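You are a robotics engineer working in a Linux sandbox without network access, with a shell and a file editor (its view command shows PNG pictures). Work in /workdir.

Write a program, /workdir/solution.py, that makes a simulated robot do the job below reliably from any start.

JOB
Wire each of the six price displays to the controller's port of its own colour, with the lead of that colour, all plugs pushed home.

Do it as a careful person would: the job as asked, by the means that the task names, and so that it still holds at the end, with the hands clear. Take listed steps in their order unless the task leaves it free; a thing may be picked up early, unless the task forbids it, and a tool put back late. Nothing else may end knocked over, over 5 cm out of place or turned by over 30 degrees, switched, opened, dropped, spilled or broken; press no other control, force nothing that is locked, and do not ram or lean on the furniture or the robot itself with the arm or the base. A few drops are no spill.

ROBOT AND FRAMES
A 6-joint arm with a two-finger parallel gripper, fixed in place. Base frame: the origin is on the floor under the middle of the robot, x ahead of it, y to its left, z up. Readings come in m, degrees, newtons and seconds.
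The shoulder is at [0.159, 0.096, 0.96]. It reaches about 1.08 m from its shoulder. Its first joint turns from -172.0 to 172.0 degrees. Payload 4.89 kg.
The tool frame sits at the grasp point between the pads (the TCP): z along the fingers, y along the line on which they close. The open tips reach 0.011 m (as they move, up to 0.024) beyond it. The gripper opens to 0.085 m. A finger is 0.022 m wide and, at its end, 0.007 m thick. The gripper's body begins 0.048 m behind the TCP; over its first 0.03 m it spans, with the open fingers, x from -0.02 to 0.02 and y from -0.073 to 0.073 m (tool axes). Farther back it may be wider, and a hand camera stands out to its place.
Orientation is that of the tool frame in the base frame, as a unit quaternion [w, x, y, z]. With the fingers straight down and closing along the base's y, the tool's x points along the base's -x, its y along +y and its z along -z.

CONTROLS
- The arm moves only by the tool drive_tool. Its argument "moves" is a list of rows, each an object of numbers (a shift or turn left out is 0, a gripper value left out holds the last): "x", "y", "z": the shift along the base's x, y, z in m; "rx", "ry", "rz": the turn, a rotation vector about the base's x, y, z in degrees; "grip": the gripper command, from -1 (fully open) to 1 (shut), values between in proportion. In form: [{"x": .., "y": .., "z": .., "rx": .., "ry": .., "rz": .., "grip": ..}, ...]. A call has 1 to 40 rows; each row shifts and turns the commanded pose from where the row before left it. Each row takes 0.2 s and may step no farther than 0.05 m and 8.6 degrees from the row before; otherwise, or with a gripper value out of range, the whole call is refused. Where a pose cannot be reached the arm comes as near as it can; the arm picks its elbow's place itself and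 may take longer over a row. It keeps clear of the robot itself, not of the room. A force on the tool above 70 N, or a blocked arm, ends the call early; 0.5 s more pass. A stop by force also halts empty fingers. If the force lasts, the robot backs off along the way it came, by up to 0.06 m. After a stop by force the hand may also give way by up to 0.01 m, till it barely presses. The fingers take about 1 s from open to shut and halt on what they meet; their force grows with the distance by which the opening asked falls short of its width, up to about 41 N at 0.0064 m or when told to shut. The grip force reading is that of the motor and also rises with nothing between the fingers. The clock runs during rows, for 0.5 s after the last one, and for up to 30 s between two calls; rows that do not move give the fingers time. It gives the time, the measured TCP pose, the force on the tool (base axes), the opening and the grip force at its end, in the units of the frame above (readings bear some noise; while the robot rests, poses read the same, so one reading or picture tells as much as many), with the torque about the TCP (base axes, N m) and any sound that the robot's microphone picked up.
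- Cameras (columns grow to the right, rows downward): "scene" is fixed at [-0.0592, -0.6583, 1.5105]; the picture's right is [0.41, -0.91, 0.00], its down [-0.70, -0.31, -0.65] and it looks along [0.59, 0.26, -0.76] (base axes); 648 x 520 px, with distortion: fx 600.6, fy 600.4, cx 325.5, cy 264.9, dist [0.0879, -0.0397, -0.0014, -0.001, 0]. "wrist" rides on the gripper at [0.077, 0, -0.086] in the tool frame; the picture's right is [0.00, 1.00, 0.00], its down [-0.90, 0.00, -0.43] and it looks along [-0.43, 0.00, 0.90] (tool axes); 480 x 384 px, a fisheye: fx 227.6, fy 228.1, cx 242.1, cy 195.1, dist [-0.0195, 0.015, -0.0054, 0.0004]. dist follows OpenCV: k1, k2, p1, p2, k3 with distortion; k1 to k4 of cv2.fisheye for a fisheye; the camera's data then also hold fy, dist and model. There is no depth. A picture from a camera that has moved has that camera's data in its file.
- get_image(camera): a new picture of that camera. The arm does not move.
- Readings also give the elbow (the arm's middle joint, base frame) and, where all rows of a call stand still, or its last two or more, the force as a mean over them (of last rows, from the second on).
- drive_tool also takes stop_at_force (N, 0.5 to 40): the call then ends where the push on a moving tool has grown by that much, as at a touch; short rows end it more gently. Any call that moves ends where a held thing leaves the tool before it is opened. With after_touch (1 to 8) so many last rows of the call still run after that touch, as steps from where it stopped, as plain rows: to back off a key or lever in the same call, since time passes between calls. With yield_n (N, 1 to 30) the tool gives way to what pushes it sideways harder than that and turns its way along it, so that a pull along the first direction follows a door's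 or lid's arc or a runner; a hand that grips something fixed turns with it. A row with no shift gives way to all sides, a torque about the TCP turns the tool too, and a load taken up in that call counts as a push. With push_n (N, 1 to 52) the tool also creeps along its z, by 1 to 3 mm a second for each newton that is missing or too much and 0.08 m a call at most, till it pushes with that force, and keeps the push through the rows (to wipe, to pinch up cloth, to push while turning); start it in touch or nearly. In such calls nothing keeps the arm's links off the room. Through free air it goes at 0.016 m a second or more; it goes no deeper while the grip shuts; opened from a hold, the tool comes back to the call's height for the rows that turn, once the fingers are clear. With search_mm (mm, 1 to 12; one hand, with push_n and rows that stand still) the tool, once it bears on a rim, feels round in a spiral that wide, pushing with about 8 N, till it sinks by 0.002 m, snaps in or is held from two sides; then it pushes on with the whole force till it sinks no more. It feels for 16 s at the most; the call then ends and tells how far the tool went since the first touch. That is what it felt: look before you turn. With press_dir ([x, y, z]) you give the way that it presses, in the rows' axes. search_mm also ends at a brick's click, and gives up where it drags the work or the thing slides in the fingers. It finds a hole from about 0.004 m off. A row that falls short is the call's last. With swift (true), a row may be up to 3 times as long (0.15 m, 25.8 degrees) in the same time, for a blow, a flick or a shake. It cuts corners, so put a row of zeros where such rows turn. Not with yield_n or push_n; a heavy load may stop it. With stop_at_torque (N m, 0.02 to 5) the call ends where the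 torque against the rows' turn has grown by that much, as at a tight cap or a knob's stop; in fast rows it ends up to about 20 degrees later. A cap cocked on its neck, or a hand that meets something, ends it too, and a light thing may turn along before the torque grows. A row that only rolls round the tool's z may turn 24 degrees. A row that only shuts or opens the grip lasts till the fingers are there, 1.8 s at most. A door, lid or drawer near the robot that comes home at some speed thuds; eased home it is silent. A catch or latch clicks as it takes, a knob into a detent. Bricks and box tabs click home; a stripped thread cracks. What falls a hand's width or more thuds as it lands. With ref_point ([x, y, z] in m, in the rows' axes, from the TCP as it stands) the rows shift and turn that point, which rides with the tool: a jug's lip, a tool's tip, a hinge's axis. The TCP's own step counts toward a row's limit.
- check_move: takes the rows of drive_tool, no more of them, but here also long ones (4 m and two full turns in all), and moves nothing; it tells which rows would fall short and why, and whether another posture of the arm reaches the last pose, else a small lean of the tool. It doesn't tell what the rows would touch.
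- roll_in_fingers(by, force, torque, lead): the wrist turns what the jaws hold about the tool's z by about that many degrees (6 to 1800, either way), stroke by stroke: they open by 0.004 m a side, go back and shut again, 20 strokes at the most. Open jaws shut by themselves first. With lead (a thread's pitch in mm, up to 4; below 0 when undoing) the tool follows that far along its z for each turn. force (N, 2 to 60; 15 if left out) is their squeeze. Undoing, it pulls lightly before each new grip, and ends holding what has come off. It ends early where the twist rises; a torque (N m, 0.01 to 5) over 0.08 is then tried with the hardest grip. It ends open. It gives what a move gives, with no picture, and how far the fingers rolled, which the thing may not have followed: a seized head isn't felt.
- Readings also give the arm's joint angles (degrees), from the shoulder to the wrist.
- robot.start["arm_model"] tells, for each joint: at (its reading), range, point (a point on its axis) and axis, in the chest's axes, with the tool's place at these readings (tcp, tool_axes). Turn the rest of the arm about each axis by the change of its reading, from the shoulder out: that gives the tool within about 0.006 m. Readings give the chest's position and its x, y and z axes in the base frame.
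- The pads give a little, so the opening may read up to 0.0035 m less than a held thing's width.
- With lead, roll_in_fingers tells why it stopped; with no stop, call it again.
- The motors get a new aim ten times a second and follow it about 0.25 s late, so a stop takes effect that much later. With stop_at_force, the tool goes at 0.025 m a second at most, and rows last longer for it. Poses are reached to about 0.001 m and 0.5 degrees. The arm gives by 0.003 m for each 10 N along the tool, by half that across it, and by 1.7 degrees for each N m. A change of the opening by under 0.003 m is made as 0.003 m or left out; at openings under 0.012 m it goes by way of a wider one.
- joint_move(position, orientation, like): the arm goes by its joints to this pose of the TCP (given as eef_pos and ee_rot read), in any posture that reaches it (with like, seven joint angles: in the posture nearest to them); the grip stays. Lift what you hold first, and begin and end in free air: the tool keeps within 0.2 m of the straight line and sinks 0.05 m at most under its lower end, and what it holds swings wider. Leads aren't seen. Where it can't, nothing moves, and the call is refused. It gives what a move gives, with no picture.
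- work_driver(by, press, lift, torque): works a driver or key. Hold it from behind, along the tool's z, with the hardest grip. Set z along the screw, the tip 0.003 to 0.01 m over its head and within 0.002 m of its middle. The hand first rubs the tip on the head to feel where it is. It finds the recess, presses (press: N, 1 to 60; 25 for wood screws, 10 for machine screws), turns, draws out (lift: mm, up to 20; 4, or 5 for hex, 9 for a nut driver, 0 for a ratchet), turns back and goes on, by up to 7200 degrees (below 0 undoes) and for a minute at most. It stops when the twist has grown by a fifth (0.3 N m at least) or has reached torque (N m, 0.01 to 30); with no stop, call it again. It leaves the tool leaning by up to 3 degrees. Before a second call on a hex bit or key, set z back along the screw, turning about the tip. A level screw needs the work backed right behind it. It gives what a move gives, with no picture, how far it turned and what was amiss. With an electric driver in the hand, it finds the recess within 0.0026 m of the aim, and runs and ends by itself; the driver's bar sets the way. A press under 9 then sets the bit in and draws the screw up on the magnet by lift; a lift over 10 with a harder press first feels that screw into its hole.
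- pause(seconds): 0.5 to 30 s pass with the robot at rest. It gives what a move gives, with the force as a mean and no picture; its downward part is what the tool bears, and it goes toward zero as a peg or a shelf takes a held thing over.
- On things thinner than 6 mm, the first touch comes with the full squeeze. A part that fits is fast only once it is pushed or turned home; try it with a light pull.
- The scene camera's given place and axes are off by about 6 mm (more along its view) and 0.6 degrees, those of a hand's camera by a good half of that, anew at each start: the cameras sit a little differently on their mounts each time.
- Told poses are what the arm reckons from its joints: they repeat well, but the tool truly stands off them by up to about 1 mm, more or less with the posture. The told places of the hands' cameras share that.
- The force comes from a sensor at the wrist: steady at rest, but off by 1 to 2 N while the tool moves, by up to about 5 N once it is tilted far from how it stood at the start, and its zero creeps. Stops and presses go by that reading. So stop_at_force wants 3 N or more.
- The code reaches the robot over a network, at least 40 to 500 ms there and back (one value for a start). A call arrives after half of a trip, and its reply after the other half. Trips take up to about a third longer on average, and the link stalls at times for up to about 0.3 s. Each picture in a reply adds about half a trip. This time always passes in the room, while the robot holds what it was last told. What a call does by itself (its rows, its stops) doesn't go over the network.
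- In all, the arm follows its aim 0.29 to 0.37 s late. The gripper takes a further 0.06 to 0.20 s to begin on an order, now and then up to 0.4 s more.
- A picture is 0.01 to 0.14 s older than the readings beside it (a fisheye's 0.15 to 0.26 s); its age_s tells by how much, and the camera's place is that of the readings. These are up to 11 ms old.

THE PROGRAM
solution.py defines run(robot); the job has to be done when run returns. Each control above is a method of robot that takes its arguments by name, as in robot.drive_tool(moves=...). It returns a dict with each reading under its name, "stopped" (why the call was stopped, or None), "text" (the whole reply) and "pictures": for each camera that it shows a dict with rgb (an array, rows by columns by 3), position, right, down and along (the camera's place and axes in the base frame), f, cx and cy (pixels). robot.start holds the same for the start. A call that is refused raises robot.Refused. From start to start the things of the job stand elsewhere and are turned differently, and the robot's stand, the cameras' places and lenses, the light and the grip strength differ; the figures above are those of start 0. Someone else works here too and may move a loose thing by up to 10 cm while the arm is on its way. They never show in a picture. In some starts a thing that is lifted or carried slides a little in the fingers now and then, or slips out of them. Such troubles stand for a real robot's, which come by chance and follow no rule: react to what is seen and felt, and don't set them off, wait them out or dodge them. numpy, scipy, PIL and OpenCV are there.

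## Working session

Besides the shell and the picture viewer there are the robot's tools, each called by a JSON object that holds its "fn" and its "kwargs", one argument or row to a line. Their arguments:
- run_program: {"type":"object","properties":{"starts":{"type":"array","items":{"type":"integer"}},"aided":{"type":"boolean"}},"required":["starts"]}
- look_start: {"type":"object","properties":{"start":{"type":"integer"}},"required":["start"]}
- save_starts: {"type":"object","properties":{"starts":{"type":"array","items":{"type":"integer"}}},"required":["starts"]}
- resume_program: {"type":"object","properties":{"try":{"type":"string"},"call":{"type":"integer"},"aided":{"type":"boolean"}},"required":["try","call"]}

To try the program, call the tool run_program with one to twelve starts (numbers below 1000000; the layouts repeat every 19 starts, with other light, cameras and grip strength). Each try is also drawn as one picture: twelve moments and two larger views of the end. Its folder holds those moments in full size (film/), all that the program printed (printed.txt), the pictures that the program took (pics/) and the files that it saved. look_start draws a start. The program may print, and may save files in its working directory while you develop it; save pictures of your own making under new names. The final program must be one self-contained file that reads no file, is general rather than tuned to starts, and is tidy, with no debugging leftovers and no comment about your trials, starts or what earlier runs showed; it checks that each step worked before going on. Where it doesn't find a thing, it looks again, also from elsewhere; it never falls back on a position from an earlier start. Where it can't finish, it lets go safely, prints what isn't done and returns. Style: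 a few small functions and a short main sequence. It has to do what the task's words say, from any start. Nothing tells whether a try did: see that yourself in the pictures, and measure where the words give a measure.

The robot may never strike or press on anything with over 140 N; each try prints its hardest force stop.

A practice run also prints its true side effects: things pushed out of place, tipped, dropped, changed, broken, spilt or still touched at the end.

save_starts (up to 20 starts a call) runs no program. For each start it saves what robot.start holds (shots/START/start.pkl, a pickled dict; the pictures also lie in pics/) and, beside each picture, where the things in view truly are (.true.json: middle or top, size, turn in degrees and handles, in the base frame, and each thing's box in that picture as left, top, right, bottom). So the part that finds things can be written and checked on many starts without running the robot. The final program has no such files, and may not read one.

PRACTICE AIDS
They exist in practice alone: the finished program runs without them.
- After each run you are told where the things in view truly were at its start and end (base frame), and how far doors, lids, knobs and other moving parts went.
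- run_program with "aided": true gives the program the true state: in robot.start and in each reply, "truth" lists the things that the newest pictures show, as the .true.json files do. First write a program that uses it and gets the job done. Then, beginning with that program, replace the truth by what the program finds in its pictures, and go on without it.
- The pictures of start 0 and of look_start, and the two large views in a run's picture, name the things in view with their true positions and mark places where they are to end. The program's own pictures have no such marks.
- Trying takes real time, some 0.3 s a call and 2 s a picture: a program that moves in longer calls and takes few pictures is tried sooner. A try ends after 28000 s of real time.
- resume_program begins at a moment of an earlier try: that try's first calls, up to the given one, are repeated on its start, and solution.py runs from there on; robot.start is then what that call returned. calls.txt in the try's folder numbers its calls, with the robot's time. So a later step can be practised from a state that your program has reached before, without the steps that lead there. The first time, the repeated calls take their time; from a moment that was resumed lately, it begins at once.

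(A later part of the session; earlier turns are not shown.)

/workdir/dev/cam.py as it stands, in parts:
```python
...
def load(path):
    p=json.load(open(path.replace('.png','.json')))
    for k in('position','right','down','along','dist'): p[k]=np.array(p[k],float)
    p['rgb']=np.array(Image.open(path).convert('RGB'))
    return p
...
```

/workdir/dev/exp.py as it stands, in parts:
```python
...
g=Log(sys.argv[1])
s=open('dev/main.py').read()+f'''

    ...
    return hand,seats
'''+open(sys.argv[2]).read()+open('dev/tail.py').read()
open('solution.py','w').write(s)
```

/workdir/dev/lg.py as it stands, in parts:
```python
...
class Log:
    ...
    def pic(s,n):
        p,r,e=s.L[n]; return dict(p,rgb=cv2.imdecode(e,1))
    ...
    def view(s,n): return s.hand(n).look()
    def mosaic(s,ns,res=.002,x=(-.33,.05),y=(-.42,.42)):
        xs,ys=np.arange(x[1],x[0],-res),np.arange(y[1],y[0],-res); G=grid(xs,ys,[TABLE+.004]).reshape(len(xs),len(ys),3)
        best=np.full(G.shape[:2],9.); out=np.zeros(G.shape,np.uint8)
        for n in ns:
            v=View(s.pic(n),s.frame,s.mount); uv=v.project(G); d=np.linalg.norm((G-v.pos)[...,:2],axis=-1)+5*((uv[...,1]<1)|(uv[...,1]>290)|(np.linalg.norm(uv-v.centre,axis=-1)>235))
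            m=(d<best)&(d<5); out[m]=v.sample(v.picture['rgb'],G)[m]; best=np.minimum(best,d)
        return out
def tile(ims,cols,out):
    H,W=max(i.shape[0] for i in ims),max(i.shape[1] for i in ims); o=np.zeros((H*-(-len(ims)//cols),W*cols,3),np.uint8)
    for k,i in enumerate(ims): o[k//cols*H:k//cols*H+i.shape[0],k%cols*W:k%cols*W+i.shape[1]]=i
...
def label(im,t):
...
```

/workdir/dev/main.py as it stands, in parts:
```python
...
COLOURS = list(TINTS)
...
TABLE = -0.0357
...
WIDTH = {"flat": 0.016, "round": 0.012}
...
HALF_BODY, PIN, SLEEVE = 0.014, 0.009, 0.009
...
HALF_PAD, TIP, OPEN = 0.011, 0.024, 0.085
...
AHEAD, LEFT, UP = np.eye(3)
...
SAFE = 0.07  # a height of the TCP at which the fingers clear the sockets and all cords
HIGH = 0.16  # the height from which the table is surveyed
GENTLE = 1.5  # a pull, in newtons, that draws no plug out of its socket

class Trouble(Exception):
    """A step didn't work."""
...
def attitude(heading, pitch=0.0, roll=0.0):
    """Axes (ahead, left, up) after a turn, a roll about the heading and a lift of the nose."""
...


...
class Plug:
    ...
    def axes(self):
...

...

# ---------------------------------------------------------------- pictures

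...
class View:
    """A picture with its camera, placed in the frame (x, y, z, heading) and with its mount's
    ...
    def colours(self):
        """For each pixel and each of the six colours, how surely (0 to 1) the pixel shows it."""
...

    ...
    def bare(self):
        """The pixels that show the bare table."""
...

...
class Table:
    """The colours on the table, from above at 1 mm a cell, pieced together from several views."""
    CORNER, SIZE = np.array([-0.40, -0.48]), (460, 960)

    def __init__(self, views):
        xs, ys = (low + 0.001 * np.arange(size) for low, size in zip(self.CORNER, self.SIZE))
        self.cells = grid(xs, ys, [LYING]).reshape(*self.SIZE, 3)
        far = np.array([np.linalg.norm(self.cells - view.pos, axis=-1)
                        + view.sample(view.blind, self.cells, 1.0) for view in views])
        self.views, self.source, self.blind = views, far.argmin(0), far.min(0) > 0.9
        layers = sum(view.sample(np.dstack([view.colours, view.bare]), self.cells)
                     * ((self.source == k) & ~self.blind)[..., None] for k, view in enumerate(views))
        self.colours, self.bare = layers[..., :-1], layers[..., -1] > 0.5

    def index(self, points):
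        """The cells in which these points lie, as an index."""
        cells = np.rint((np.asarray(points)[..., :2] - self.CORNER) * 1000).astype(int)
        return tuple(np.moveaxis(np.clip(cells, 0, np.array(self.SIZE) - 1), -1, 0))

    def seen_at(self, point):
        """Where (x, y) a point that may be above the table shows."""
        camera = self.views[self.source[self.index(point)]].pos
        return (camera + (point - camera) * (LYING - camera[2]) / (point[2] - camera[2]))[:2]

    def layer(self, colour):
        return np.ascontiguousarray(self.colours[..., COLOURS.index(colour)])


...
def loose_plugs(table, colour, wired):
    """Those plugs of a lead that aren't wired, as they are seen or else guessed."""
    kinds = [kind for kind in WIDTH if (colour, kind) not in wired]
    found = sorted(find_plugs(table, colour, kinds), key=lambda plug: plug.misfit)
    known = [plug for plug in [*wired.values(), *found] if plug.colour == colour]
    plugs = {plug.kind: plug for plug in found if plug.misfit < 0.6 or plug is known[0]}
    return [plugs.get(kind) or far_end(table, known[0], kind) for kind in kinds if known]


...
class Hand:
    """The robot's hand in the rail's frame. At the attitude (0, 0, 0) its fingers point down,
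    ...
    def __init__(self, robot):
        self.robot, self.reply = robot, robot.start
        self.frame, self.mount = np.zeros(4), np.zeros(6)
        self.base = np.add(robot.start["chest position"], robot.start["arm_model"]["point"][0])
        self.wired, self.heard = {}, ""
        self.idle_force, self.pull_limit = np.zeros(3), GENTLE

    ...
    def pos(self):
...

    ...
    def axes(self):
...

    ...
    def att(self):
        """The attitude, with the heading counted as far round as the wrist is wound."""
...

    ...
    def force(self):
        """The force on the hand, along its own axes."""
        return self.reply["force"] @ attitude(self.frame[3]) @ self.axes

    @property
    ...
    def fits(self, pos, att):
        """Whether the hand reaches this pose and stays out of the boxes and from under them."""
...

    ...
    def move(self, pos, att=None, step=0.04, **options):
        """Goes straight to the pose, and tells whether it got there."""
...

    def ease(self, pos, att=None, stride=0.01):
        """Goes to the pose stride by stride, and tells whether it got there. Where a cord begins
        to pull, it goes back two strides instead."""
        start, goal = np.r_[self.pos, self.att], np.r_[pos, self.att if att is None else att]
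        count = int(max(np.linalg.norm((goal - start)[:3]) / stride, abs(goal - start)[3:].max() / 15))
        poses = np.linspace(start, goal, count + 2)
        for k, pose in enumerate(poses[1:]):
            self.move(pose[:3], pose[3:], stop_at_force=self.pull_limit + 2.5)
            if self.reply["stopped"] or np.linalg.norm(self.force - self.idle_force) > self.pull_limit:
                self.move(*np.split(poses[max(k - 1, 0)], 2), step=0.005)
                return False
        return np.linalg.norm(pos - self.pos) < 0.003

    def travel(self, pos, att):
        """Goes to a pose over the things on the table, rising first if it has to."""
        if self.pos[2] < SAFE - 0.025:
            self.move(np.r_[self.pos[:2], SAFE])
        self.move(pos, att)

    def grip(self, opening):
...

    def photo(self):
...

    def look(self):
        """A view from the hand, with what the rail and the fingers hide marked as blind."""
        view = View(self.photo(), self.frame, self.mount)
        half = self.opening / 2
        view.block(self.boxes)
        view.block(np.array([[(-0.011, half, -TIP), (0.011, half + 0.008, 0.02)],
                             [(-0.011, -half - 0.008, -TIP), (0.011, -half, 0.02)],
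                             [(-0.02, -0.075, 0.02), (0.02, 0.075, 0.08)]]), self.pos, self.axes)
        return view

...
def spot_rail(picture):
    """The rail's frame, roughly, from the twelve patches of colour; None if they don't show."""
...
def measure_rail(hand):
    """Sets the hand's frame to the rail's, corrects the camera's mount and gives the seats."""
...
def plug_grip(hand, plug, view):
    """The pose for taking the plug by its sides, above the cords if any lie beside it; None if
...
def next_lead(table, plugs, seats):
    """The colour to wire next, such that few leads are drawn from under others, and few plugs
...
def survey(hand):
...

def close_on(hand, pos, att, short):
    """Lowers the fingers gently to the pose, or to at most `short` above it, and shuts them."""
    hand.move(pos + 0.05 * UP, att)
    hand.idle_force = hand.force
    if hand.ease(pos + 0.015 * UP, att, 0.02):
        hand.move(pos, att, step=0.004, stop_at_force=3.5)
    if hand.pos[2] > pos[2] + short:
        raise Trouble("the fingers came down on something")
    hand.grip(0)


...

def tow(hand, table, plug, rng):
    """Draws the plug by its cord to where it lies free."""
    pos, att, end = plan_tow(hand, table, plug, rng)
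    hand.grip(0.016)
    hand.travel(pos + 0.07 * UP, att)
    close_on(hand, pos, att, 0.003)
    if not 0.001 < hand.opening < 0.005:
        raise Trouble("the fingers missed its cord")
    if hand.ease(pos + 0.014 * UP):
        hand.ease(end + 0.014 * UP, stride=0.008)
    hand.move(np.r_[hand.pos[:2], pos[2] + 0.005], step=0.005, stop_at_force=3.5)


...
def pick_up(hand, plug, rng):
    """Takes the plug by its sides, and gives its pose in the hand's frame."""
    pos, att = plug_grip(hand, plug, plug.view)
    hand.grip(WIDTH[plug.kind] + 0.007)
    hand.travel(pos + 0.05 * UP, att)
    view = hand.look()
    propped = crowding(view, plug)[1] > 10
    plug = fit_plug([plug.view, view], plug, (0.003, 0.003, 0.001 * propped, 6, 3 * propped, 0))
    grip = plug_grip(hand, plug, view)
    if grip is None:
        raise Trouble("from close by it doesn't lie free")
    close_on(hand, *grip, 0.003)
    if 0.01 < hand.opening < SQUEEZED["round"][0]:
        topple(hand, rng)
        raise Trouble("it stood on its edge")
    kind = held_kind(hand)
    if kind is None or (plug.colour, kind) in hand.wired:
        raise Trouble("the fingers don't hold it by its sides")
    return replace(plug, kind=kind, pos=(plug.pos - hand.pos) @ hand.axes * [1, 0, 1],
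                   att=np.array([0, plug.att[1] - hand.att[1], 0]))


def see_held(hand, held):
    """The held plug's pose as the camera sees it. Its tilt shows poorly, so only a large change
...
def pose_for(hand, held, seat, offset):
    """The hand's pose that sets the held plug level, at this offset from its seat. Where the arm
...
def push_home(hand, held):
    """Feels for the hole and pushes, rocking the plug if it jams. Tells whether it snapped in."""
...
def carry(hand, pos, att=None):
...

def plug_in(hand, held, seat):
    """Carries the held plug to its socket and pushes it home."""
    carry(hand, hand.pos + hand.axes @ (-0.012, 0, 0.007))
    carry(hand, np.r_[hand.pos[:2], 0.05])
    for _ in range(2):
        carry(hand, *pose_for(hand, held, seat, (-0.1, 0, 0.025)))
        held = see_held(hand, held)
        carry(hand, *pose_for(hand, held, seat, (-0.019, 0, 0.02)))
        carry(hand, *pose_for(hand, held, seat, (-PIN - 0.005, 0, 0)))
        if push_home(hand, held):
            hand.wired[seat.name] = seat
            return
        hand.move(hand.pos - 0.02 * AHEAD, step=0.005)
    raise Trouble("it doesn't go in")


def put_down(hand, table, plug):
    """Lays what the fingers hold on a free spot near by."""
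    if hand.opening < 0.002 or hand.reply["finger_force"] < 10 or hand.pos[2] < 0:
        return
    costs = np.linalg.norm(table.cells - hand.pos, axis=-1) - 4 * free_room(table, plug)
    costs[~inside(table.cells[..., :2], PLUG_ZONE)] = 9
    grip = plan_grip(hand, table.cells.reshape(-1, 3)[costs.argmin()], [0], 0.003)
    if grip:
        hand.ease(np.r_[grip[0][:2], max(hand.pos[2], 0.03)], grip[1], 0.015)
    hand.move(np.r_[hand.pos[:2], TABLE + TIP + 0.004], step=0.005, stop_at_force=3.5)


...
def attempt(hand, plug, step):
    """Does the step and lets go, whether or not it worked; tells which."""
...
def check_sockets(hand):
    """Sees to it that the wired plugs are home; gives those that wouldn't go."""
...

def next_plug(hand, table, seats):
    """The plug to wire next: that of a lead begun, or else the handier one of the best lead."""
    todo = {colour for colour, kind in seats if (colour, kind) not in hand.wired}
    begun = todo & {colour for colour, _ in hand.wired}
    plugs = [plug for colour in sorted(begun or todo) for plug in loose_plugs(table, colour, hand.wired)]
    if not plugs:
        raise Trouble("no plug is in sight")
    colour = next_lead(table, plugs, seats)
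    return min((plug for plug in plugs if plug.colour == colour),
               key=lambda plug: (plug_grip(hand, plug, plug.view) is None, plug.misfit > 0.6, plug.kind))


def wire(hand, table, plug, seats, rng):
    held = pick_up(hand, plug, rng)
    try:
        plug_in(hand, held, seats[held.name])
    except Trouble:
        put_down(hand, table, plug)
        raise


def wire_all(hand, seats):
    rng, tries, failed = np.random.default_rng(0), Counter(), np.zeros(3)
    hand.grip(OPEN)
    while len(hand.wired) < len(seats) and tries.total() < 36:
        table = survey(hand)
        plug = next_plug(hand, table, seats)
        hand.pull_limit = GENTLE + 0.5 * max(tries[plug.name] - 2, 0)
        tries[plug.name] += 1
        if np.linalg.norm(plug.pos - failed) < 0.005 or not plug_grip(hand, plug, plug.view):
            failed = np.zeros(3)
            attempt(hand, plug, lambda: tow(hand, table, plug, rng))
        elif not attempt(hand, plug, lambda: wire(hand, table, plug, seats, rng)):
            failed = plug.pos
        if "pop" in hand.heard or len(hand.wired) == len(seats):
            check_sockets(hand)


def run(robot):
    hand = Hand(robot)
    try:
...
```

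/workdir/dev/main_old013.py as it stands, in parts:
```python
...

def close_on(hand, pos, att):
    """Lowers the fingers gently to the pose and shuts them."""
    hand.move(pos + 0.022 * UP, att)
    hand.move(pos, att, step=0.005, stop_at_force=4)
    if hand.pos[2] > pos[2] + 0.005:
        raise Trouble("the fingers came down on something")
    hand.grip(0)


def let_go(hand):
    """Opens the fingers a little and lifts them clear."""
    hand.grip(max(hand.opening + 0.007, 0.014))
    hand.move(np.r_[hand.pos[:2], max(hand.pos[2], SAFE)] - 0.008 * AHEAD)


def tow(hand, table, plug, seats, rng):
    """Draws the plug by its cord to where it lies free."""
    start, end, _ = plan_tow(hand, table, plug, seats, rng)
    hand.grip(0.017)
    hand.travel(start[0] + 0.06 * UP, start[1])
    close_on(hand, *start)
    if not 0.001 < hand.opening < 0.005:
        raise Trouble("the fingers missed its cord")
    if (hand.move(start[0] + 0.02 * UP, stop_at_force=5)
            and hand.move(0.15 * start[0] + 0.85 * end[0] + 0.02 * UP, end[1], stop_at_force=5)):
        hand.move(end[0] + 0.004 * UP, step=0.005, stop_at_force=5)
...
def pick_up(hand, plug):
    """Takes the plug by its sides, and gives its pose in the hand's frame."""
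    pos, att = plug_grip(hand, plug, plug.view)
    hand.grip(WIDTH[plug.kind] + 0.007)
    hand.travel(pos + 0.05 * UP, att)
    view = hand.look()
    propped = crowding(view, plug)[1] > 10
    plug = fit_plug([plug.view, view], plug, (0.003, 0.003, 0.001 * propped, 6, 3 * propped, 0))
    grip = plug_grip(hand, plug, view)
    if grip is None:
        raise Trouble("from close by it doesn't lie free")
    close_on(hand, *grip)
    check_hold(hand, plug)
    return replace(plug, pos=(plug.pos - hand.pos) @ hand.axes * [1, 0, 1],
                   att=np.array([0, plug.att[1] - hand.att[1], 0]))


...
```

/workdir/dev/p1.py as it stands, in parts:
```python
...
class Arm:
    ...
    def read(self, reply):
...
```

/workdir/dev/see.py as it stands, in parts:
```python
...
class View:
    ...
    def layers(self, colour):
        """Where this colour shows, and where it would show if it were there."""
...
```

```bash
cd /workdir && cp dev/sol014.py solution.py && cat > dev/brief.py <<'E'
import sys,re,glob
A=sys.argv[1:]; ALL='-a' in A; A=[a for a in A if a!='-a']
D=[x for d in A for x in sorted(glob.glob(f'runs/{d.split("_")[0]}_start{d.split("_")[1] if "_" in d else "*"}'))]
for d in D:
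    out=''; last=''
    for l in open(d+'/log.txt'):
        n=l.split('|')[0]; num=lambda:[float(x) for x in re.findall(r'-?\d+\.\d+',l.split('->')[1])]
        if 'next_plug ->' in l:
            m=re.search(r'<(\w\w) \[(.*?), (.*?), .*?\] \[(.*?),.* m(.*)>',l)
            out+=f"\n{n} {m[1]}({float(m[2]):.0f},{float(m[3]):.0f},{float(m[4]):.0f}) m{m[5].lstrip('0')}" if m else '\n'+l.strip()
        elif 'plan_tow ->' in l: v=num(); out+=f" TOW({v[0]:.0f},{v[1]:.0f})>({v[6]:.0f},{v[7]:.0f})"
        elif 'TROUBLE' in l:
            if 'TROUBLE' not in last: out+=' !'+l.split('TROUBLE')[1].strip()[-22:]
        elif 'CAUGHT' in l: out+=f" C@{n}"+re.search(r'\[.*?\]',l)[0].replace(' ','')+l.split()[-2]
        elif ' drive ' in l:
            k=l.split()[2]; o=re.search(r'open (\S+)\s*(.*)',l); snd=[w for w in('snap','pop','thud','click','crack') if w in o[2]]
            if k in('search','push'): out+=' '+k[0].upper()
            elif o[2].strip() and not snd: out+=" stop" if 'changed' in o[2] or 'force on' in o[2] else f" stop[{o[2][:30]}]"
            elif not snd: out+=f" g{o[1]}"
            out+=''.join(f' {w.upper()}@{n}' if w!='snap' else '+' for w in snd)
        elif 'see_held ->' in l: v=num(); out+=f" h({v[0]:.0f},{v[1]:.1f},{v[4]:.0f})"
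        elif 'inspect ->' in l: out+=f'\n{n} inspect '+' '.join(f'{a}{float(b)+14:.1f}/{c}' for a,b,c in re.findall(r'<(\w\w) \[(.*?),.*?\] \[(.*?),',l))
        elif 'WIRED' in l: out+=f' n={len(l.split())-2}'
        elif ' end' in l: out+=f"\nend {l.split()[0]}"
        last=l
    if not ALL: out=re.sub(r'\n\d+ (\w\w)\([^\n]*?\) m\S+ (?:stop )?g\S+ h\(\S+\) S\+(?=\n)',r' \1',out)
    print('==',d[5:],out)
E
python3 dev/brief.py 014 | sed -E 's/C@([0-9]+)\[[^]]*\](1\.[5-9]|2\.[0-2])/c/g' | cut -c1-150 | grep -v -E "c !its cord is caught( c)*$"
```

```text
== 014_start0 
58 pf(-59,-73,-21) m.04 TOW(-147,-61)>(-265,-40) g2.3 c
95 pf(-106,-65,-22) m.04 stop !came down on something
120 pf(-106,-65,-22) m.04 TOW(-164,-54)>(-262,-37) g2.3 pf pr
260 rf(-124,149,-33) m.06 g15.8 h(1,-0.7,-6) c !its cord is caught of
401 or(-82,208,49) m.05 g11.6 c !its cord is caught c c or rf
532 rr(-115,91,-28) m.11 TOW(-187,124)>(-300,189) g2.3 c
570 rr(-162,127,-20) m.11 TOW(-208,145)>(-293,216) g2.6 c
601 rr(-162,128,-20) m.11 TOW(-204,145)>(-299,200) g2.6 c
632 rr(-165,128,-23) m.07 TOW(-207,145)>(-291,216) g2.6 C@644[-207.4,145.7,3.5]2.5
663 rr(-166,129,-25) m.08 TOW(-198,143)>(-285,193) g2.6 C@676[-206.6,148.7,2.7]3.1
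695 rr(-169,135,-17) m.11 TOW(-203,146)>(-279,211) g2.6 C@707[-202.5,146.8,3.1]3.5
726 rr(-171,135,-18) m.10 TOW(-204,148)>(-290,198) g2.6 C@738[-205.8,149.7,3.1]4.9
757 rr(-171,135,-20) m.09 TOW(-224,150)>(-301,195) g2.6 C@769[-224.9,150.7,3.5]5.0
788 rr(-172,137,-17) m.06 TOW(-206,148)>(-284,193) g2.6 C@800[-207.0,147.9,3.3]4.7
819 rr(-174,138,-18) m.05 TOW(-228,149)>(-297,207) g2.6 rr
914 br(-339,151,-98) m.26 !by it doesn't lie free c
936 br(-339,151,-98) m.26 TOW(-288,198)>(-184,258) stop g2.6
980 bf(-89,206,-17) m.06 g15.8 stop C@990[-90.8,206.8,-3.9]2.3 !its cord is caught
1008 bf(-90,206,-10) m.08 TOW(-174,220)>(-282,239) g2.3 c bf
1108 br(-32,-485,-4) m.59 TOW(-66,-483)>(-131,-305) stop c !came down on something
1130 br(-97,90,-26) m1.00 TOW(-166,108)>(-225,118) g2 br
1230 yf(-111,-36,60) m.04 g15.8 c !its cord is caught yf
1319 yr(-92,-73,86) m.06 g11.6 c !its cord is caught stop C@1348[-106.6,-34.8,-6.6]2.3
1365 yr(-88,-31,28) m.04 g11.6 c !its cord is caught c stop c
end 1451|2597
== 014_start2 
30 bf(-67,43,-5) m.04 g15.9 c !its cord is caught c bf
114 br(-69,-8,22) m.03 g11.1 c !its cord is caught br rf
343 rr(-117,302,37) m.04 TOW(-150,257)>(-220,136) stop g3 c c
386 rr(-155,244,48) m.03 g11.5 h(1,-0.1,-5) S P P P P+ stop C@422[-11.4,290.1,26.6]4.3 stop C@424[-11.4,289.8,25.8]2.3
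469 of(-54,211,-39) m.03 g15.9 C@494[-98.8,88.7,46.7]2.4 !its cord is caught c
516 of(-93,87,-26) m.04 g15.9 c !its cord is caught stop C@536[-112.1,68.2,47.8]2.8
555 of(-105,65,-36) m.06 g15.9 C@571[-116.6,74.2,49.6]2.3 !its cord is caught stop C@586[-123.8,83.0,115.1]2.5
598 of(-107,82,-27) m.04 g15.9 C@616[-119.4,61.0,47.7]3.3 !its cord is caught
637 of(-109,83,-19) m.04 TOW(-161,102)>(-240,88) stop g3 of
722 or(-145,135,5) m.04 TOW(-192,113)>(-244,83) g3
758 or(-220,131,80) m.03 g11.1 h(1,0.4,-5) S+ c yf
864 yr(-98,-87,-40) m.04 g11.5 h(1,0.3,-5) S+ c
925 gf(-71,-288,-15) m.04 g15.9 h(2,0.3,-5) c !its cord is caught gf
1054 gr(-93,-317,-54) m.05 c !came down on something c
1080 gr(-93,-317,-53) m.06 TOW(-114,-289)>(-146,-250) stop g3 c gr
1168 pr(-85,-194,-47) m.05 c !came down on something
1191 pr(-86,-194,-45) m.05 TOW(-241,-109)>(-311,-69) stop g3.3 c
1235 pf(-140,-130,-29) m.09 TOW(-245,-63)>(-315,58) g2.2 pf
1329 pr(-193,-99,-45) m.03 g11.5 h(2,0.1,-5) S+ c
1392 inspect rr-0.6/3.4 n=12 g11.1 P stop C@1403[-15.6,293.2,13.9]0.8
1423 inspect  n=12
end 1431|2449
== 014_start3  pf
122 pr(-107,-190,-7) m.03 stop !came down on something
147 pr(-105,-193,-10) m.03 TOW(-167,-176)>(-305,-151) stop g2.9 pr
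245 bf(-39,87,-3) m.04 g16.1 c !its cord is caught c c bf
338 br(-59,42,18) m.03 g11.5 h(3,0.6,-5) c !its cord is caught stop c
406 br(-91,-212,-58) m.03 stop !came down on something c
436 br(-91,-212,-58) m.03 TOW(-113,-158)>(-127,-120) g2.4
469 br(-101,-172,-55) m.03 g11.5 c !its cord is caught c br of or
727 rf(-93,162,11) m.08 g16.1 c !its cord is caught c rf
905 rr(-96,302,39) m.06 g11.5 c !its cord is caught c c rr
1014 gr(-162,-236,-58) m.05 TOW(-180,-206)>(-216,-146) g2.9 c
1115 yf(-135,2,-2) m.04 g16.1 h(1,0.8,-5) S+ c
1288 yr(-89,162,35) m.04 g11.3 h(2,1.1,-5) S P P P P P P P+ gr
1385 gf(-110,-232,-80) m.52 TOW(-142,-87)>(-156,-8) g2.4 c
1427 gf(-94,-100,-3) m.03 c !came down on something c
1452 gf(-94,-100,-3) m.03 TOW(-149,-100)>(-239,-100) stop g2.9 c gf
1529 inspect  n=12
end 1537|2639
== 014_start9  yf
79 yr(-97,-77,-38) m.04 g11.5 c !its cord is caught c c yr
175 gf(-55,-256,13) m.04 g16 h(1,-0.4,-5) c !its cord is caught gf
315 gr(-83,-278,-49) m.05 g11.5 h(2,-0.8,-5) c !its cord is caught c stop c
368 gr(-112,-188,-48) m.04 stop g10.5 c !it stood on its edge
396 gr(-112,-188,-49) m.04 TOW(-196,-83)>(-220,55) g2.7
442 gr(-194,-41,-89) m.06 g11.5 C@464[-147.6,-101.0,46.6]2.5 !its cord is caught gr
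531 pf(-82,-131,-10) m.04 stop g16 c !its cord is caught c of or
662 br(-74,103,-23) m.19 stop !came down on something
687 br(-73,104,-22) m.15 TOW(-251,122)>(-300,130) g2.7 pf
893 pr(-132,-268,-41) m.04 g11.5 c !its cord is caught C@922[-150.1,-278.2,69.8]2.3 pr
1036 br(-128,-131,-50) m.08 g11.5 h(2,-0.9,-5) S P P P P P P+
1090 bf(-136,45,54) m.03 g16 c !its cord is caught c c bf
1179 rf(-152,159,10) m.06 TOW(-226,148)>(-315,163) g2.5 rf
1272 rr(-145,118,9) m.13 TOW(-184,46)>(-211,-29) g2.7
1311 rr(-211,71,80) m.03 g11.5 c !its cord is caught c c rr
1416 inspect  n=12
end 1424|2318
```

```bash
cd /workdir && cat > dev/ms.py <<'E'
# mosaics of chosen surveys: ms.py 014_0:532,601 ...
import sys; sys.path.insert(0,'dev')
from lg import *
ims=[]
for a in sys.argv[1:]:
    d,ns=a.split(':'); g=Log(d); N=sorted(g.L)
    for n in map(int,ns.split(',')): ims.append(label(g.mosaic([m for m in N if m<=n][-4:],.0016,(-.33,.02),(-.37,.37)),f'{d} {n}'))
tile(ims,3,'v/a.png')
E
python3 dev/ms.py 014_0:58,260,532,632,819,914,1130 014_2:343,469,598,1168 014_3:1385; grep -E "^(41[0-9]|42[0-9]|139[0-9]|140[0-9])\|" runs/014_start2/log.txt | cut -c1-150;  grep -E "^(35[0-9]|36[0-9]|37[0-9]|38[0-9])\|" runs/014_start9/log.txt | cut -c1-150
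```

```text
412|705    ease ok [-36.4, 290.3, 41.8] lim2.0 0.8 0.7 1.7 1.2 1.3 1.1
414|708    ease ok [-31.6, 290.6, 21.9] lim2.0 1.0 1.2
415|715    drive search [-16.5, 289.5, 23.4] (-0 4.7 19.9) F (-2.8 0.8 -0.1) open 11.5  : it sank and bears again, or is h
416|717    drive push [-14.3, 289.5, 23.8] (-1.3 -0.5 20) F (-19 -3.6 0.9) open 11.5  
417|719    drive push [-12.2, 290.0, 24.6] (-2.7 -4.8 19.1) F (-20.2 -5.7 -1.4) open 11.5  
418|720    drive push [-13.2, 290.1, 23.6] (-1.6 -1 19.5) F (-23 -4.7 0.2) open 11.5  
419|722    drive push [-11.5, 289.7, 22.3] (-0.1 3.2 19.9) F (-18.6 -4.4 0.5) open 11.5 snap 
419|722 push_home -> True
419|722 plug_in -> None
421|726    drive  [-11.7, 290.0, 27.8] (0 4.2 19.9) F (-4 1.1 1.2) open 18.5  : the force on the tool changed by
422|727    ease CAUGHT [-11.4, 290.1, 26.6] lim2.0 4.3 14.4
423|728    drive  [-11.2, 289.7, 27.3] (0.1 3 20.2) F (-1.6 -0.4 0.9) open 18.5  : the force on the tool changed by
424|730    ease CAUGHT [-11.4, 289.8, 25.8] lim3.5 2.3 1.5
427|735    ease ok [-18.8, 290.0, 69.3] lim5.0 0.7 0.6 1.3
1392|2389 fit_plug -> <bf [-13.6, -85.2, 0.0] [1.1, 0.0, 0.0] m0.02>
1392|2389 fit_plug -> <br [-13.6, -224.1, 0.0] [-0.6, 0.0, 0.0] m0.02>
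1392|2389 fit_plug -> <rf [-14.0, 50.6, 0.0] [2.8, 0.0, 0.0] m0.04>
1392|2389 fit_plug -> <rr [-14.6, 297.3, 0.0] [3.4, 0.0, 0.0] m0.03>
1392|2389 fit_plug -> <of [-13.3, 17.2, 0.0] [-0.2, 0.0, 0.0] m0.06>
1392|2389 fit_plug -> <or [-13.5, 223.9, 0.0] [0.3, 0.0, 0.0] m0.03>
1392|2389 fit_plug -> <yf [-13.6, 84.7, 0.0] [-0.6, 0.0, 0.0] m0.08>
1392|2389 fit_plug -> <yr [-14.1, 149.8, 0.0] [0.2, 0.0, 0.0] m0.03>
1392|2389 fit_plug -> <gf [-13.5, -51.2, 0.0] [-0.8, 0.0, 0.0] m0.03>
1392|2389 fit_plug -> <gr [-13.8, -150.2, 0.0] [-0.1, 0.0, 0.0] m0.03>
1392|2389 fit_plug -> <pf [-13.3, -17.1, 0.0] [-0.8, 0.0, 0.0] m0.04>
1392|2389 fit_plug -> <pr [-13.7, -298.5, 0.0] [-0.2, 0.0, 0.0] m0.03>
1392|2389 inspect -> (<rr [-14.6, 297.3, 0.0] [3.4, 0.0, 0.0] m0.03>)
1392|2389 WIRED bf br rf rr of or yf yr gf gr pf pr
1397|2399    ease ok [-17.9, 292.1, 29.6] lim2.5 1.8 0.6
1399|2402    drive  [-18.2, 292.8, 14.6] (0.1 5.3 20.1) F (0.1 -0.4 0.4) open 11.1  
1400|2404    drive push [-16.0, 293.0, 14.2] (0.1 4.4 19.8) F (-22 -7.1 2.5) open 11.1  
1400|2404 press_again -> None
1402|2408    drive  [-12.3, 292.7, 30.0] (0.3 5.1 20) F (-0.8 1 0.9) open 18.1  : the force on the tool changed by
1403|2410    ease CAUGHT [-15.6, 293.2, 13.9] lim2.5 0.8 1.0
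1406|2415    ease ok [-24.0, 293.7, 70.1] lim4.0 0.6 1.3 1.0
351|570    ease CAUGHT [-112.4, -171.5, 0.9] lim1.5 1.2 1.8 1.6
355|577    ease ok [-120.1, -171.8, 69.9] lim3.0 1.2 1.0 0.7 0.7
360|586    ease ok [-119.9, -172.1, 159.9] lim3.0 1.0 1.1 1.2 0.6
368|595 survey -> 
368|595 next_plug -> <gr [-112.5, -188.4, -30.0] [-48.5, 0.0, 0.0] m0.04>
368|595 crowding -> (0.175 67.8)
368|595 crowding -> (0.175 67.8)
371|602 crowding -> (0 75.8)
371|602 fit_plug -> <gr [-112.6, -188.4, -30.2] [-47.5, -1.4, 0.0] m0.03>
371|602 crowding -> (0 76.2)
374|607    ease ok [-115.1, -186.7, 8.9] lim1.5 0.4 0.9
375|608    drive  [-114.4, -186.3, -3.7] (-47.4 5.1 -0.2) F (-0.7 -0.6 0.7) open 18.7  : the force on the tool changed by
376|610    drive  [-114.4, -186.3, -3.7] (-47.4 5.1 -0.2) F (-0.5 -1 0.2) open 10.5  
378|612    ease CAUGHT [-114.5, -186.3, -3.6] lim1.5 1.6 0.6
378|612 topple -> None
378|612 pick_up TROUBLE it stood on its edge
383|621    ease ok [-121.8, -185.9, 69.8] lim1.5 1.1 0.7 0.5 1.1
388|630    ease ok [-121.5, -185.5, 159.9] lim1.5 0.6 1.1 1.1 1.1
```

View /workdir/v/a.png

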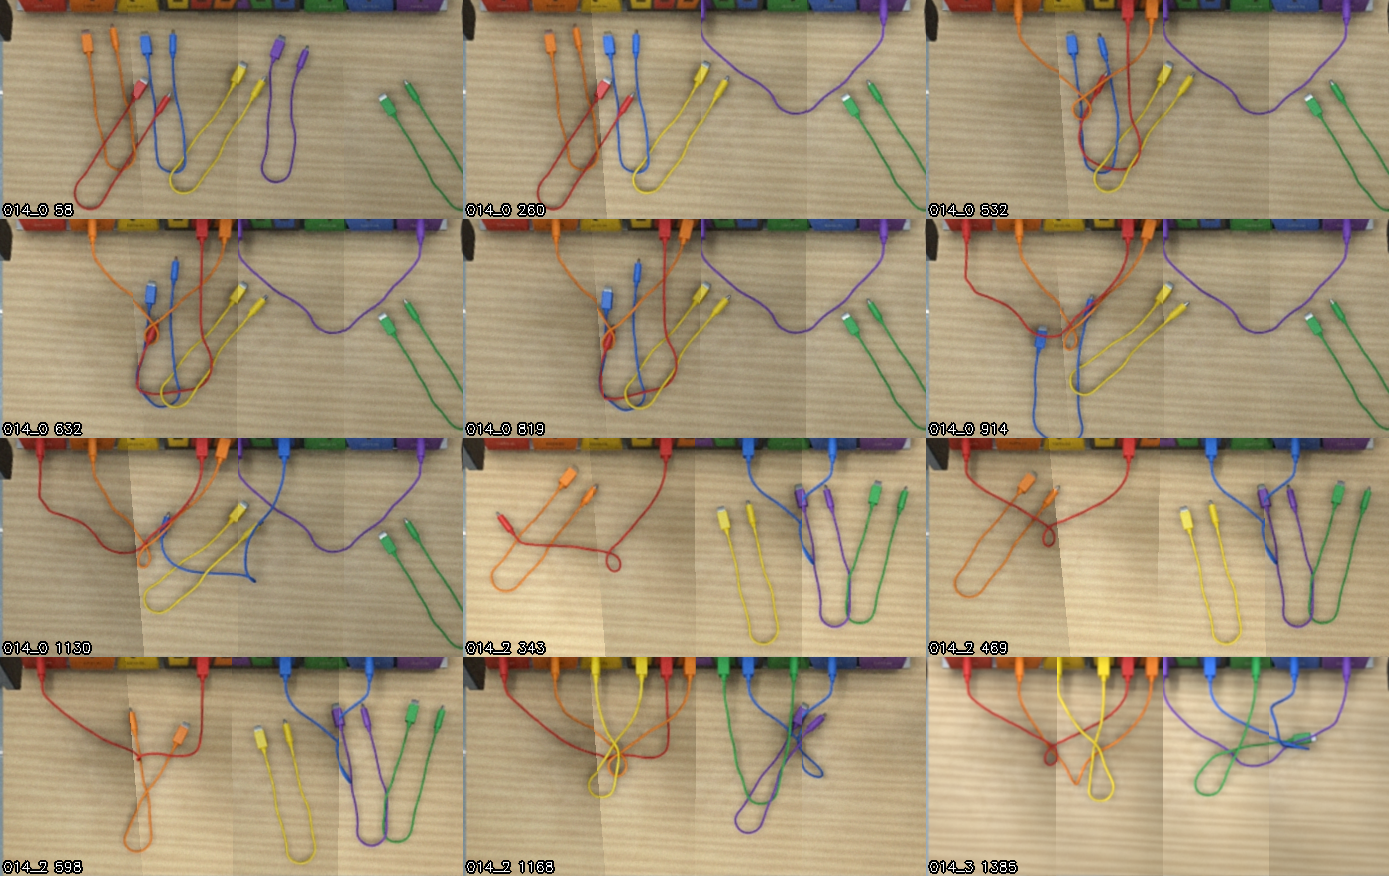

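```bash
cd /workdir && for f in runs/014_start*/log.txt; do grep -B5 "TROUBLE the fingers came" $f | grep -E "fit_plug|crowding|drive|CAUGHT" | cut -c1-130; done; python3 - <<'E'
import sys; sys.path.insert(0,'dev')
from lg import *
ims=[]
for d,n in (('014_0',95),('014_3',122),('014_3',406),('014_9',662),('014_9',368),('014_2',1054)):
    g=Log(d); m=min(k for k in g.L if k>n); ims.append(label(cv2.resize(g.pic(m)['rgb'][60:260,140:340],None,fx=2,fy=2,interpolation=cv2.INTER_CUBIC),f'{d} {m}'))
tile(ims,3,'v/a.png')
E
```

```text
98|172 crowding -> (0 96.5)
98|172 fit_plug -> <pf [-105.9, -64.7, -29.9] [-21.8, -0.6, 0.0] m0.04>
98|172 crowding -> (0 91.8)
102|180    drive  [-108.6, -63.0, 0.7] (-21.8 5 -0) F (0.1 -0.3 0.8) open 23.1  : the force on the tool changed by
1108|1984 crowding -> (0 77.1)
1113|1998    drive  [-66.2, -483.3, 7.6] (-3.5 4.9 -0.1) F (-0.3 -0.5 1.8) open 15.8  : the force on the tool changed by
1114|2000    ease CAUGHT [-66.3, -483.1, 38.9] lim1.5 0.6 1.6 1.1
1054|1821 crowding -> (0 0)
1057|1828 crowding -> (0 0)
1057|1828 fit_plug -> <gr [-92.8, -316.6, -30.0] [-53.7, 0.0, 0.0] m0.04>
1057|1828 crowding -> (0 0)
1060|1834    ease CAUGHT [-94.2, -314.2, 39.9] lim1.5 1.9 1.2
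1168|2017 crowding -> (0 4.57)
1171|2024 crowding -> (0 148)
1171|2024 fit_plug -> <pr [-85.6, -195.2, -28.9] [-42.2, -5.8, 0.0] m0.06>
1171|2024 crowding -> (0 138)
1175|2032    ease CAUGHT [-87.8, -192.5, 43.4] lim1.5 1.2 1.5 0.8
125|211 crowding -> (0 5.23)
125|211 fit_plug -> <pr [-106.8, -190.1, -30.0] [-6.2, 0.0, 0.0] m0.03>
125|211 crowding -> (0 5.72)
129|218    drive  [-109.6, -189.8, -6.1] (-6.1 5 0.2) F (0 0 0.7) open 19.2  : the force on the tool changed by
409|700 crowding -> (0 1.92)
409|700 fit_plug -> <br [-91.1, -212.2, -30.0] [-57.5, 0.0, 0.0] m0.02>
409|700 crowding -> (0 0.382)
413|707    drive  [-92.0, -209.3, -5.8] (-57.1 5.1 0) F (-0.7 -0.4 0.6) open 19.7  : the force on the tool changed by
1427|2460 crowding -> (0 14.9)
1430|2466 crowding -> (0 22.3)
1430|2466 fit_plug -> <gf [-93.6, -100.2, -30.2] [-2.8, -0.5, 0.0] m0.03>
1430|2466 crowding -> (0 18.4)
1433|2472    ease CAUGHT [-96.7, -99.6, 42.7] lim1.5 1.6 0.6
665|1082 crowding -> (0 185)
665|1082 fit_plug -> <br [-74.7, 102.2, -28.7] [-26.6, 0.7, 0.0] m0.22>
665|1082 crowding -> (0 157)
669|1088    drive  [-77.4, 103.8, -3.2] (-26.5 5 -0.1) F (-0.6 -1.3 -0.7) open 19.2  : the force on the tool changed by
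```

View /workdir/v/a.png

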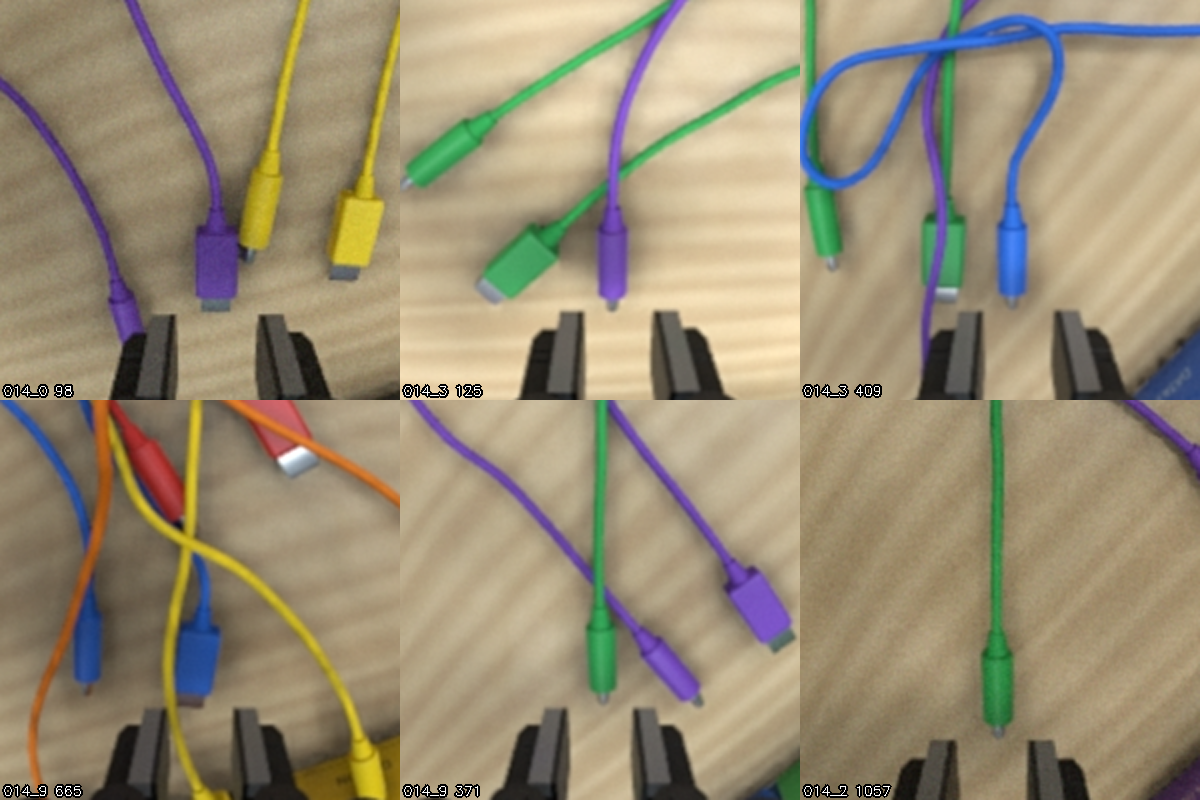

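```bash
cd /workdir && cat > dev/ed.py <<'E'
class Ed:
    def __init__(s,p='dev/main.py'): s.p=p; s.s=open(p).read()
    def rep(s,a,b,new):
        i=s.s.index(a); j=s.s.index(b,i) if b else len(s.s); s.s=s.s[:i]+new+s.s[j:]
    def sub(s,a,b):
        assert s.s.count(a)==1,(a,s.s.count(a)); s.s=s.s.replace(a,b)
    def save(s):
        open(s.p,'w').write(s.s); open('solution.py','w').write(open('dev/main.py').read()+open('dev/tail.py').read())
E
python3 - <<'E'
import sys,pickle; sys.path.insert(0,'dev')
from ed import Ed
e=Ed()
e.sub('''        """The force on the hand, along its own axes."""
        return self.reply["force"] @ attitude(self.frame[3]) @ self.axes
''','''        return self.reply["force"] @ attitude(self.frame[3])
''')
e.rep('    def ease(','    def travel(','''    def ease(self, pos, att=None, stride=0.01):
        """Goes to the pose stride by stride, and tells whether it got there. Where a cord begins
        to pull, it goes back two strides instead."""
        start, goal = np.r_[self.pos, self.att], np.r_[pos, self.att if att is None else att]
        count = max(np.linalg.norm((goal - start)[:3]) / stride, abs(goal - start)[3:].max() / 15)
        poses = np.linspace(start, goal, int(count) + 2)
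        for k, pose in enumerate(poses[1:]):
            self.move(*np.split(pose, 2), stop_at_force=self.pull_limit + 2.5)
            pull = self.force - self.idle_force
            if self.reply["stopped"] or np.linalg.norm(pull) > self.pull_limit:
                self.move(*np.split(poses[max(k - 1, 0)], 2), stop_at_force=self.pull_limit + 2.5)
                self.snagged = True
                return False
            self.idle_force += 0.1 * np.clip(pull, -0.7, 0.7)
        return np.linalg.norm(pos - self.pos) < 0.003

''')
e.sub('self.idle_force, self.pull_limit = np.zeros(3), GENTLE','self.idle_force, self.pull_limit, self.snagged = np.zeros(3), GENTLE, False')
e.sub('GENTLE = 1.5','GENTLE = 2.0')
e.sub('''        view = View(self.photo(), self.frame, self.mount)
        half''','''        view = View(self.photo(), self.frame, self.mount)
        self.idle_force += 0.1 * (self.force - self.idle_force)
        half''')
e.sub('''        self.colours, self.bare = layers[..., :-1], layers[..., -1] > 0.5
''','''        self.colours, self.bare = layers[..., :-1], layers[..., -1] > 0.5
        rows = self.bare.mean(1) > 0.5
        columns = np.flatnonzero(self.bare[rows].sum(0) > 0.8 * rows.sum())
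        if len(columns):
            self.colours[:rows.argmax()] = self.colours[:, :columns[0]] = 0
            self.colours[:, columns[-1]:] = 0
''')
e.sub('"""The colours on the table, from above at 1 mm a cell, pieced together from several views."""','"""The colours on the table, from above at 1 mm a cell, pieced together from several views.\n    What lies beyond the bare stretch at its sides and behind it is left out."""')
e.sub('plug.misfit < 0.6 or plug is known[0]','plug.misfit < 0.55 or plug is known[0]')
e.rep('def close_on(','def tow(','''def close_on(hand, pos, att):
    """Lowers the fingers gently to the pose, or onto a cord just above it, and shuts them."""
    hand.move(pos + 0.05 * UP, att)
    if hand.ease(pos + 0.015 * UP, att, 0.02):
        hand.move(pos, att, step=0.004, stop_at_force=3.5)
    if hand.pos[2] > max(pos[2] + 0.002, TABLE + TIP + 0.0066):
        raise Trouble("the fingers came down on something")
    hand.grip(0)


def let_go(hand):
    """Opens the fingers and lifts them clear, minding any cord that clings to them."""
    hand.grip(max(hand.opening + 0.007, 0.018))
    hand.move(hand.pos - 0.004 * AHEAD, stop_at_force=4)
    for _ in range(4):
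        if hand.ease(hand.pos + hand.axes[:, 2] * max(SAFE - hand.pos[2], 0), stride=0.025):
            hand.grip(OPEN)
            if hand.ease(np.r_[hand.pos[:2], HIGH], stride=0.03):
                return
        hand.pull_limit += 1.5
    hand.move(np.r_[hand.pos[:2], HIGH])
    hand.grip(OPEN)


''')
e.s=e.s.replace('close_on(hand, pos, att, 0.003)','close_on(hand, pos, att)').replace('close_on(hand, *grip, 0.003)','close_on(hand, *grip)')
e.rep('def plug_in(','def put_down(','''def plug_in(hand, held, seat):
    """Carries the held plug to its socket, nose up so that other cords slide off its own, and
    pushes it home."""
    carry(hand, hand.pos + hand.axes @ (-0.012, 0, 0.007))
    lifted, nose_up = np.r_[hand.pos[:2], 0.05], np.array([hand.att[0], 30, 0])
    carry(hand, lifted, nose_up if hand.fits(lifted, nose_up) else None)
    for _ in range(2):
        carry(hand, seat.pos + (-0.1, 0, 0.045), (0, 30, 0))
        held = see_held(hand, held)
        carry(hand, *pose_for(hand, held, seat, (-0.019, 0, 0.02)))
        carry(hand, *pose_for(hand, held, seat, (-PIN - 0.005, 0, 0)))
        if push_home(hand, held):
            hand.wired[seat.name] = seat
            return
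        hand.move(hand.pos - 0.02 * AHEAD, step=0.005)
    raise Trouble("it doesn't go in")


''')
e.rep('def next_plug(',None,'''def next_plug(hand, table, seats):
    """The plug to wire next: that of a lead begun, or else of the best lead the one that lies
    free and needn't be carried across its twin."""
    todo = {colour for colour, kind in seats if (colour, kind) not in hand.wired}
    begun = todo & {colour for colour, _ in hand.wired}
    plugs = [plug for colour in sorted(begun or todo)
             for plug in loose_plugs(table, colour, hand.wired)]
    if not plugs:
        raise Trouble("no plug is in sight")
    colour = next_lead(table, plugs, seats)
    pair = [plug for plug in plugs if plug.colour == colour]

    def drawbacks(plug):
        low, high = sorted((plug.pos[1], seats[plug.name].pos[1]))
        return (plug_grip(hand, plug, plug.view) is None, plug.misfit > 0.55,
                any(low < twin.pos[1] < high for twin in pair), plug.kind)

    return min(pair, key=drawbacks)


def wire(hand, table, plug, seats, rng):
    held = pick_up(hand, plug, rng)
    try:
        plug_in(hand, held, seats[held.name])
    except Trouble:
        put_down(hand, table, plug)
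        raise


def wire_all(hand, seats):
    """Wires plug after plug. One that can't be taken is first drawn into the open, and one that
    keeps snagging is pulled a little harder each time."""
    rng, snags, failed = np.random.default_rng(0), Counter(), np.zeros(3)
    hand.grip(OPEN)
    for _ in range(48):
        table = survey(hand)
        plug = next_plug(hand, table, seats)
        hand.pull_limit, hand.snagged = GENTLE + min(snags[plug.name], 7), False
        if np.linalg.norm(plug.pos - failed) < 0.005 or not plug_grip(hand, plug, plug.view):
            failed = np.zeros(3)
            attempt(hand, plug, lambda: tow(hand, table, plug, rng))
        elif not attempt(hand, plug, lambda: wire(hand, table, plug, seats, rng)):
            failed = plug.pos
        snags[plug.name] += hand.snagged
        if "pop" in hand.heard or hand.pull_limit > GENTLE + 1 or len(hand.wired) == len(seats):
            check_sockets(hand)
        if len(hand.wired) == len(seats):
            return


def run(robot):
    hand = Hand(robot)
    try:
        seats = measure_rail(hand)
        wire_all(hand, seats)
        survey(hand)
    except Trouble as trouble:
        print("Stopped:", trouble)
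    todo = [name for name in product(COLOURS, WIDTH) if name not in hand.wired]
    if todo:
        print("Not plugged in:", ", ".join(f"{colour} {kind} plug" for colour, kind in todo))
''')
e.save()
from main import *
for k in range(19):
    s=pickle.load(open(f'shots/{k}/start.pkl','rb')); f=spot_rail(s['pictures']['scene'])
    b=np.add(s["chest position"], s["arm_model"]["point"][0]); print(k,np.round((b-f[:3])@attitude(f[3]),2),end='; ')
E
cat > dev/t5.py <<'E'
import sys; sys.path.insert(0,'dev')
from lg import *
ims=[]
for a in sys.argv[1:]:
    d,n=a.split(':'); g=Log(d); ns=[m for m in sorted(g.L) if m<=int(n)][-4:]; T=Table([g.view(m) for m in ns])
    pal=np.array([(255,0,0),(255,140,0),(255,255,0),(0,200,0),(0,80,255),(170,0,255)])
    im=np.clip(T.colours@pal+T.bare[...,None]*50+T.blind[...,None]*110,0,255).astype(np.uint8)[::-1,::-1]
    ims.append(label(cv2.resize(im,None,fx=.6,fy=.6,interpolation=cv2.INTER_AREA),a))
tile(ims,2,'v/a.png')
E
python3 dev/t5.py 014_0:914 014_2:1168 014_3:1385 014_9:662
```

```text
0 [-0.64 -0.47  0.18]; 1 [-0.62 -0.4   0.18]; 2 [-0.47 -0.56  0.21]; 3 [-0.75 -0.12  0.19]; 4 [-0.56 -0.42  0.19]; 5 [-0.62 -0.46  0.17]; 6 [-0.66 -0.32  0.2 ]; 7 [-0.66 -0.45  0.2 ]; 8 [-0.59 -0.41  0.21]; 9 [-0.58 -0.3   0.2 ]; 10 [-0.47 -0.5   0.17]; 11 [-0.74  0.26  0.18]; 12 [-0.69 -0.37  0.19]; 13 [-0.59 -0.35  0.18]; 14 [-0.64 -0.4   0.19]; 15 [-0.63 -0.4   0.19]; 16 [-0.57 -0.3   0.2 ]; 17 [-0.63 -0.39  0.17]; 18 [-0.64 -0.41  0.2 ]; Traceback (most recent call last):
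  File "/workdir/dev/t5.py", line 5, in <module>
    d,n=a.split(':'); g=Log(d); ns=[m for m in sorted(g.L) if m<=int(n)][-4:]; T=Table([g.view(m) for m in ns])
                                                                                        ~~~~~~^^^
  File "/workdir/dev/lg.py", line 16, in view
    def view(s,n): return s.hand(n).look()
                          ~~~~~~~~~~~~~~^^
  File "/workdir/dev/main.py", line 551, in look
    self.idle_force += 0.1 * (self.force - self.idle_force)
                              ^^^^^^^^^^
  File "/workdir/dev/main.py", line 470, in force
    return self.reply["force"] @ attitude(self.frame[3])
           ~~~~~~~~~~^^^^^^^^^
KeyError: 'force'
```

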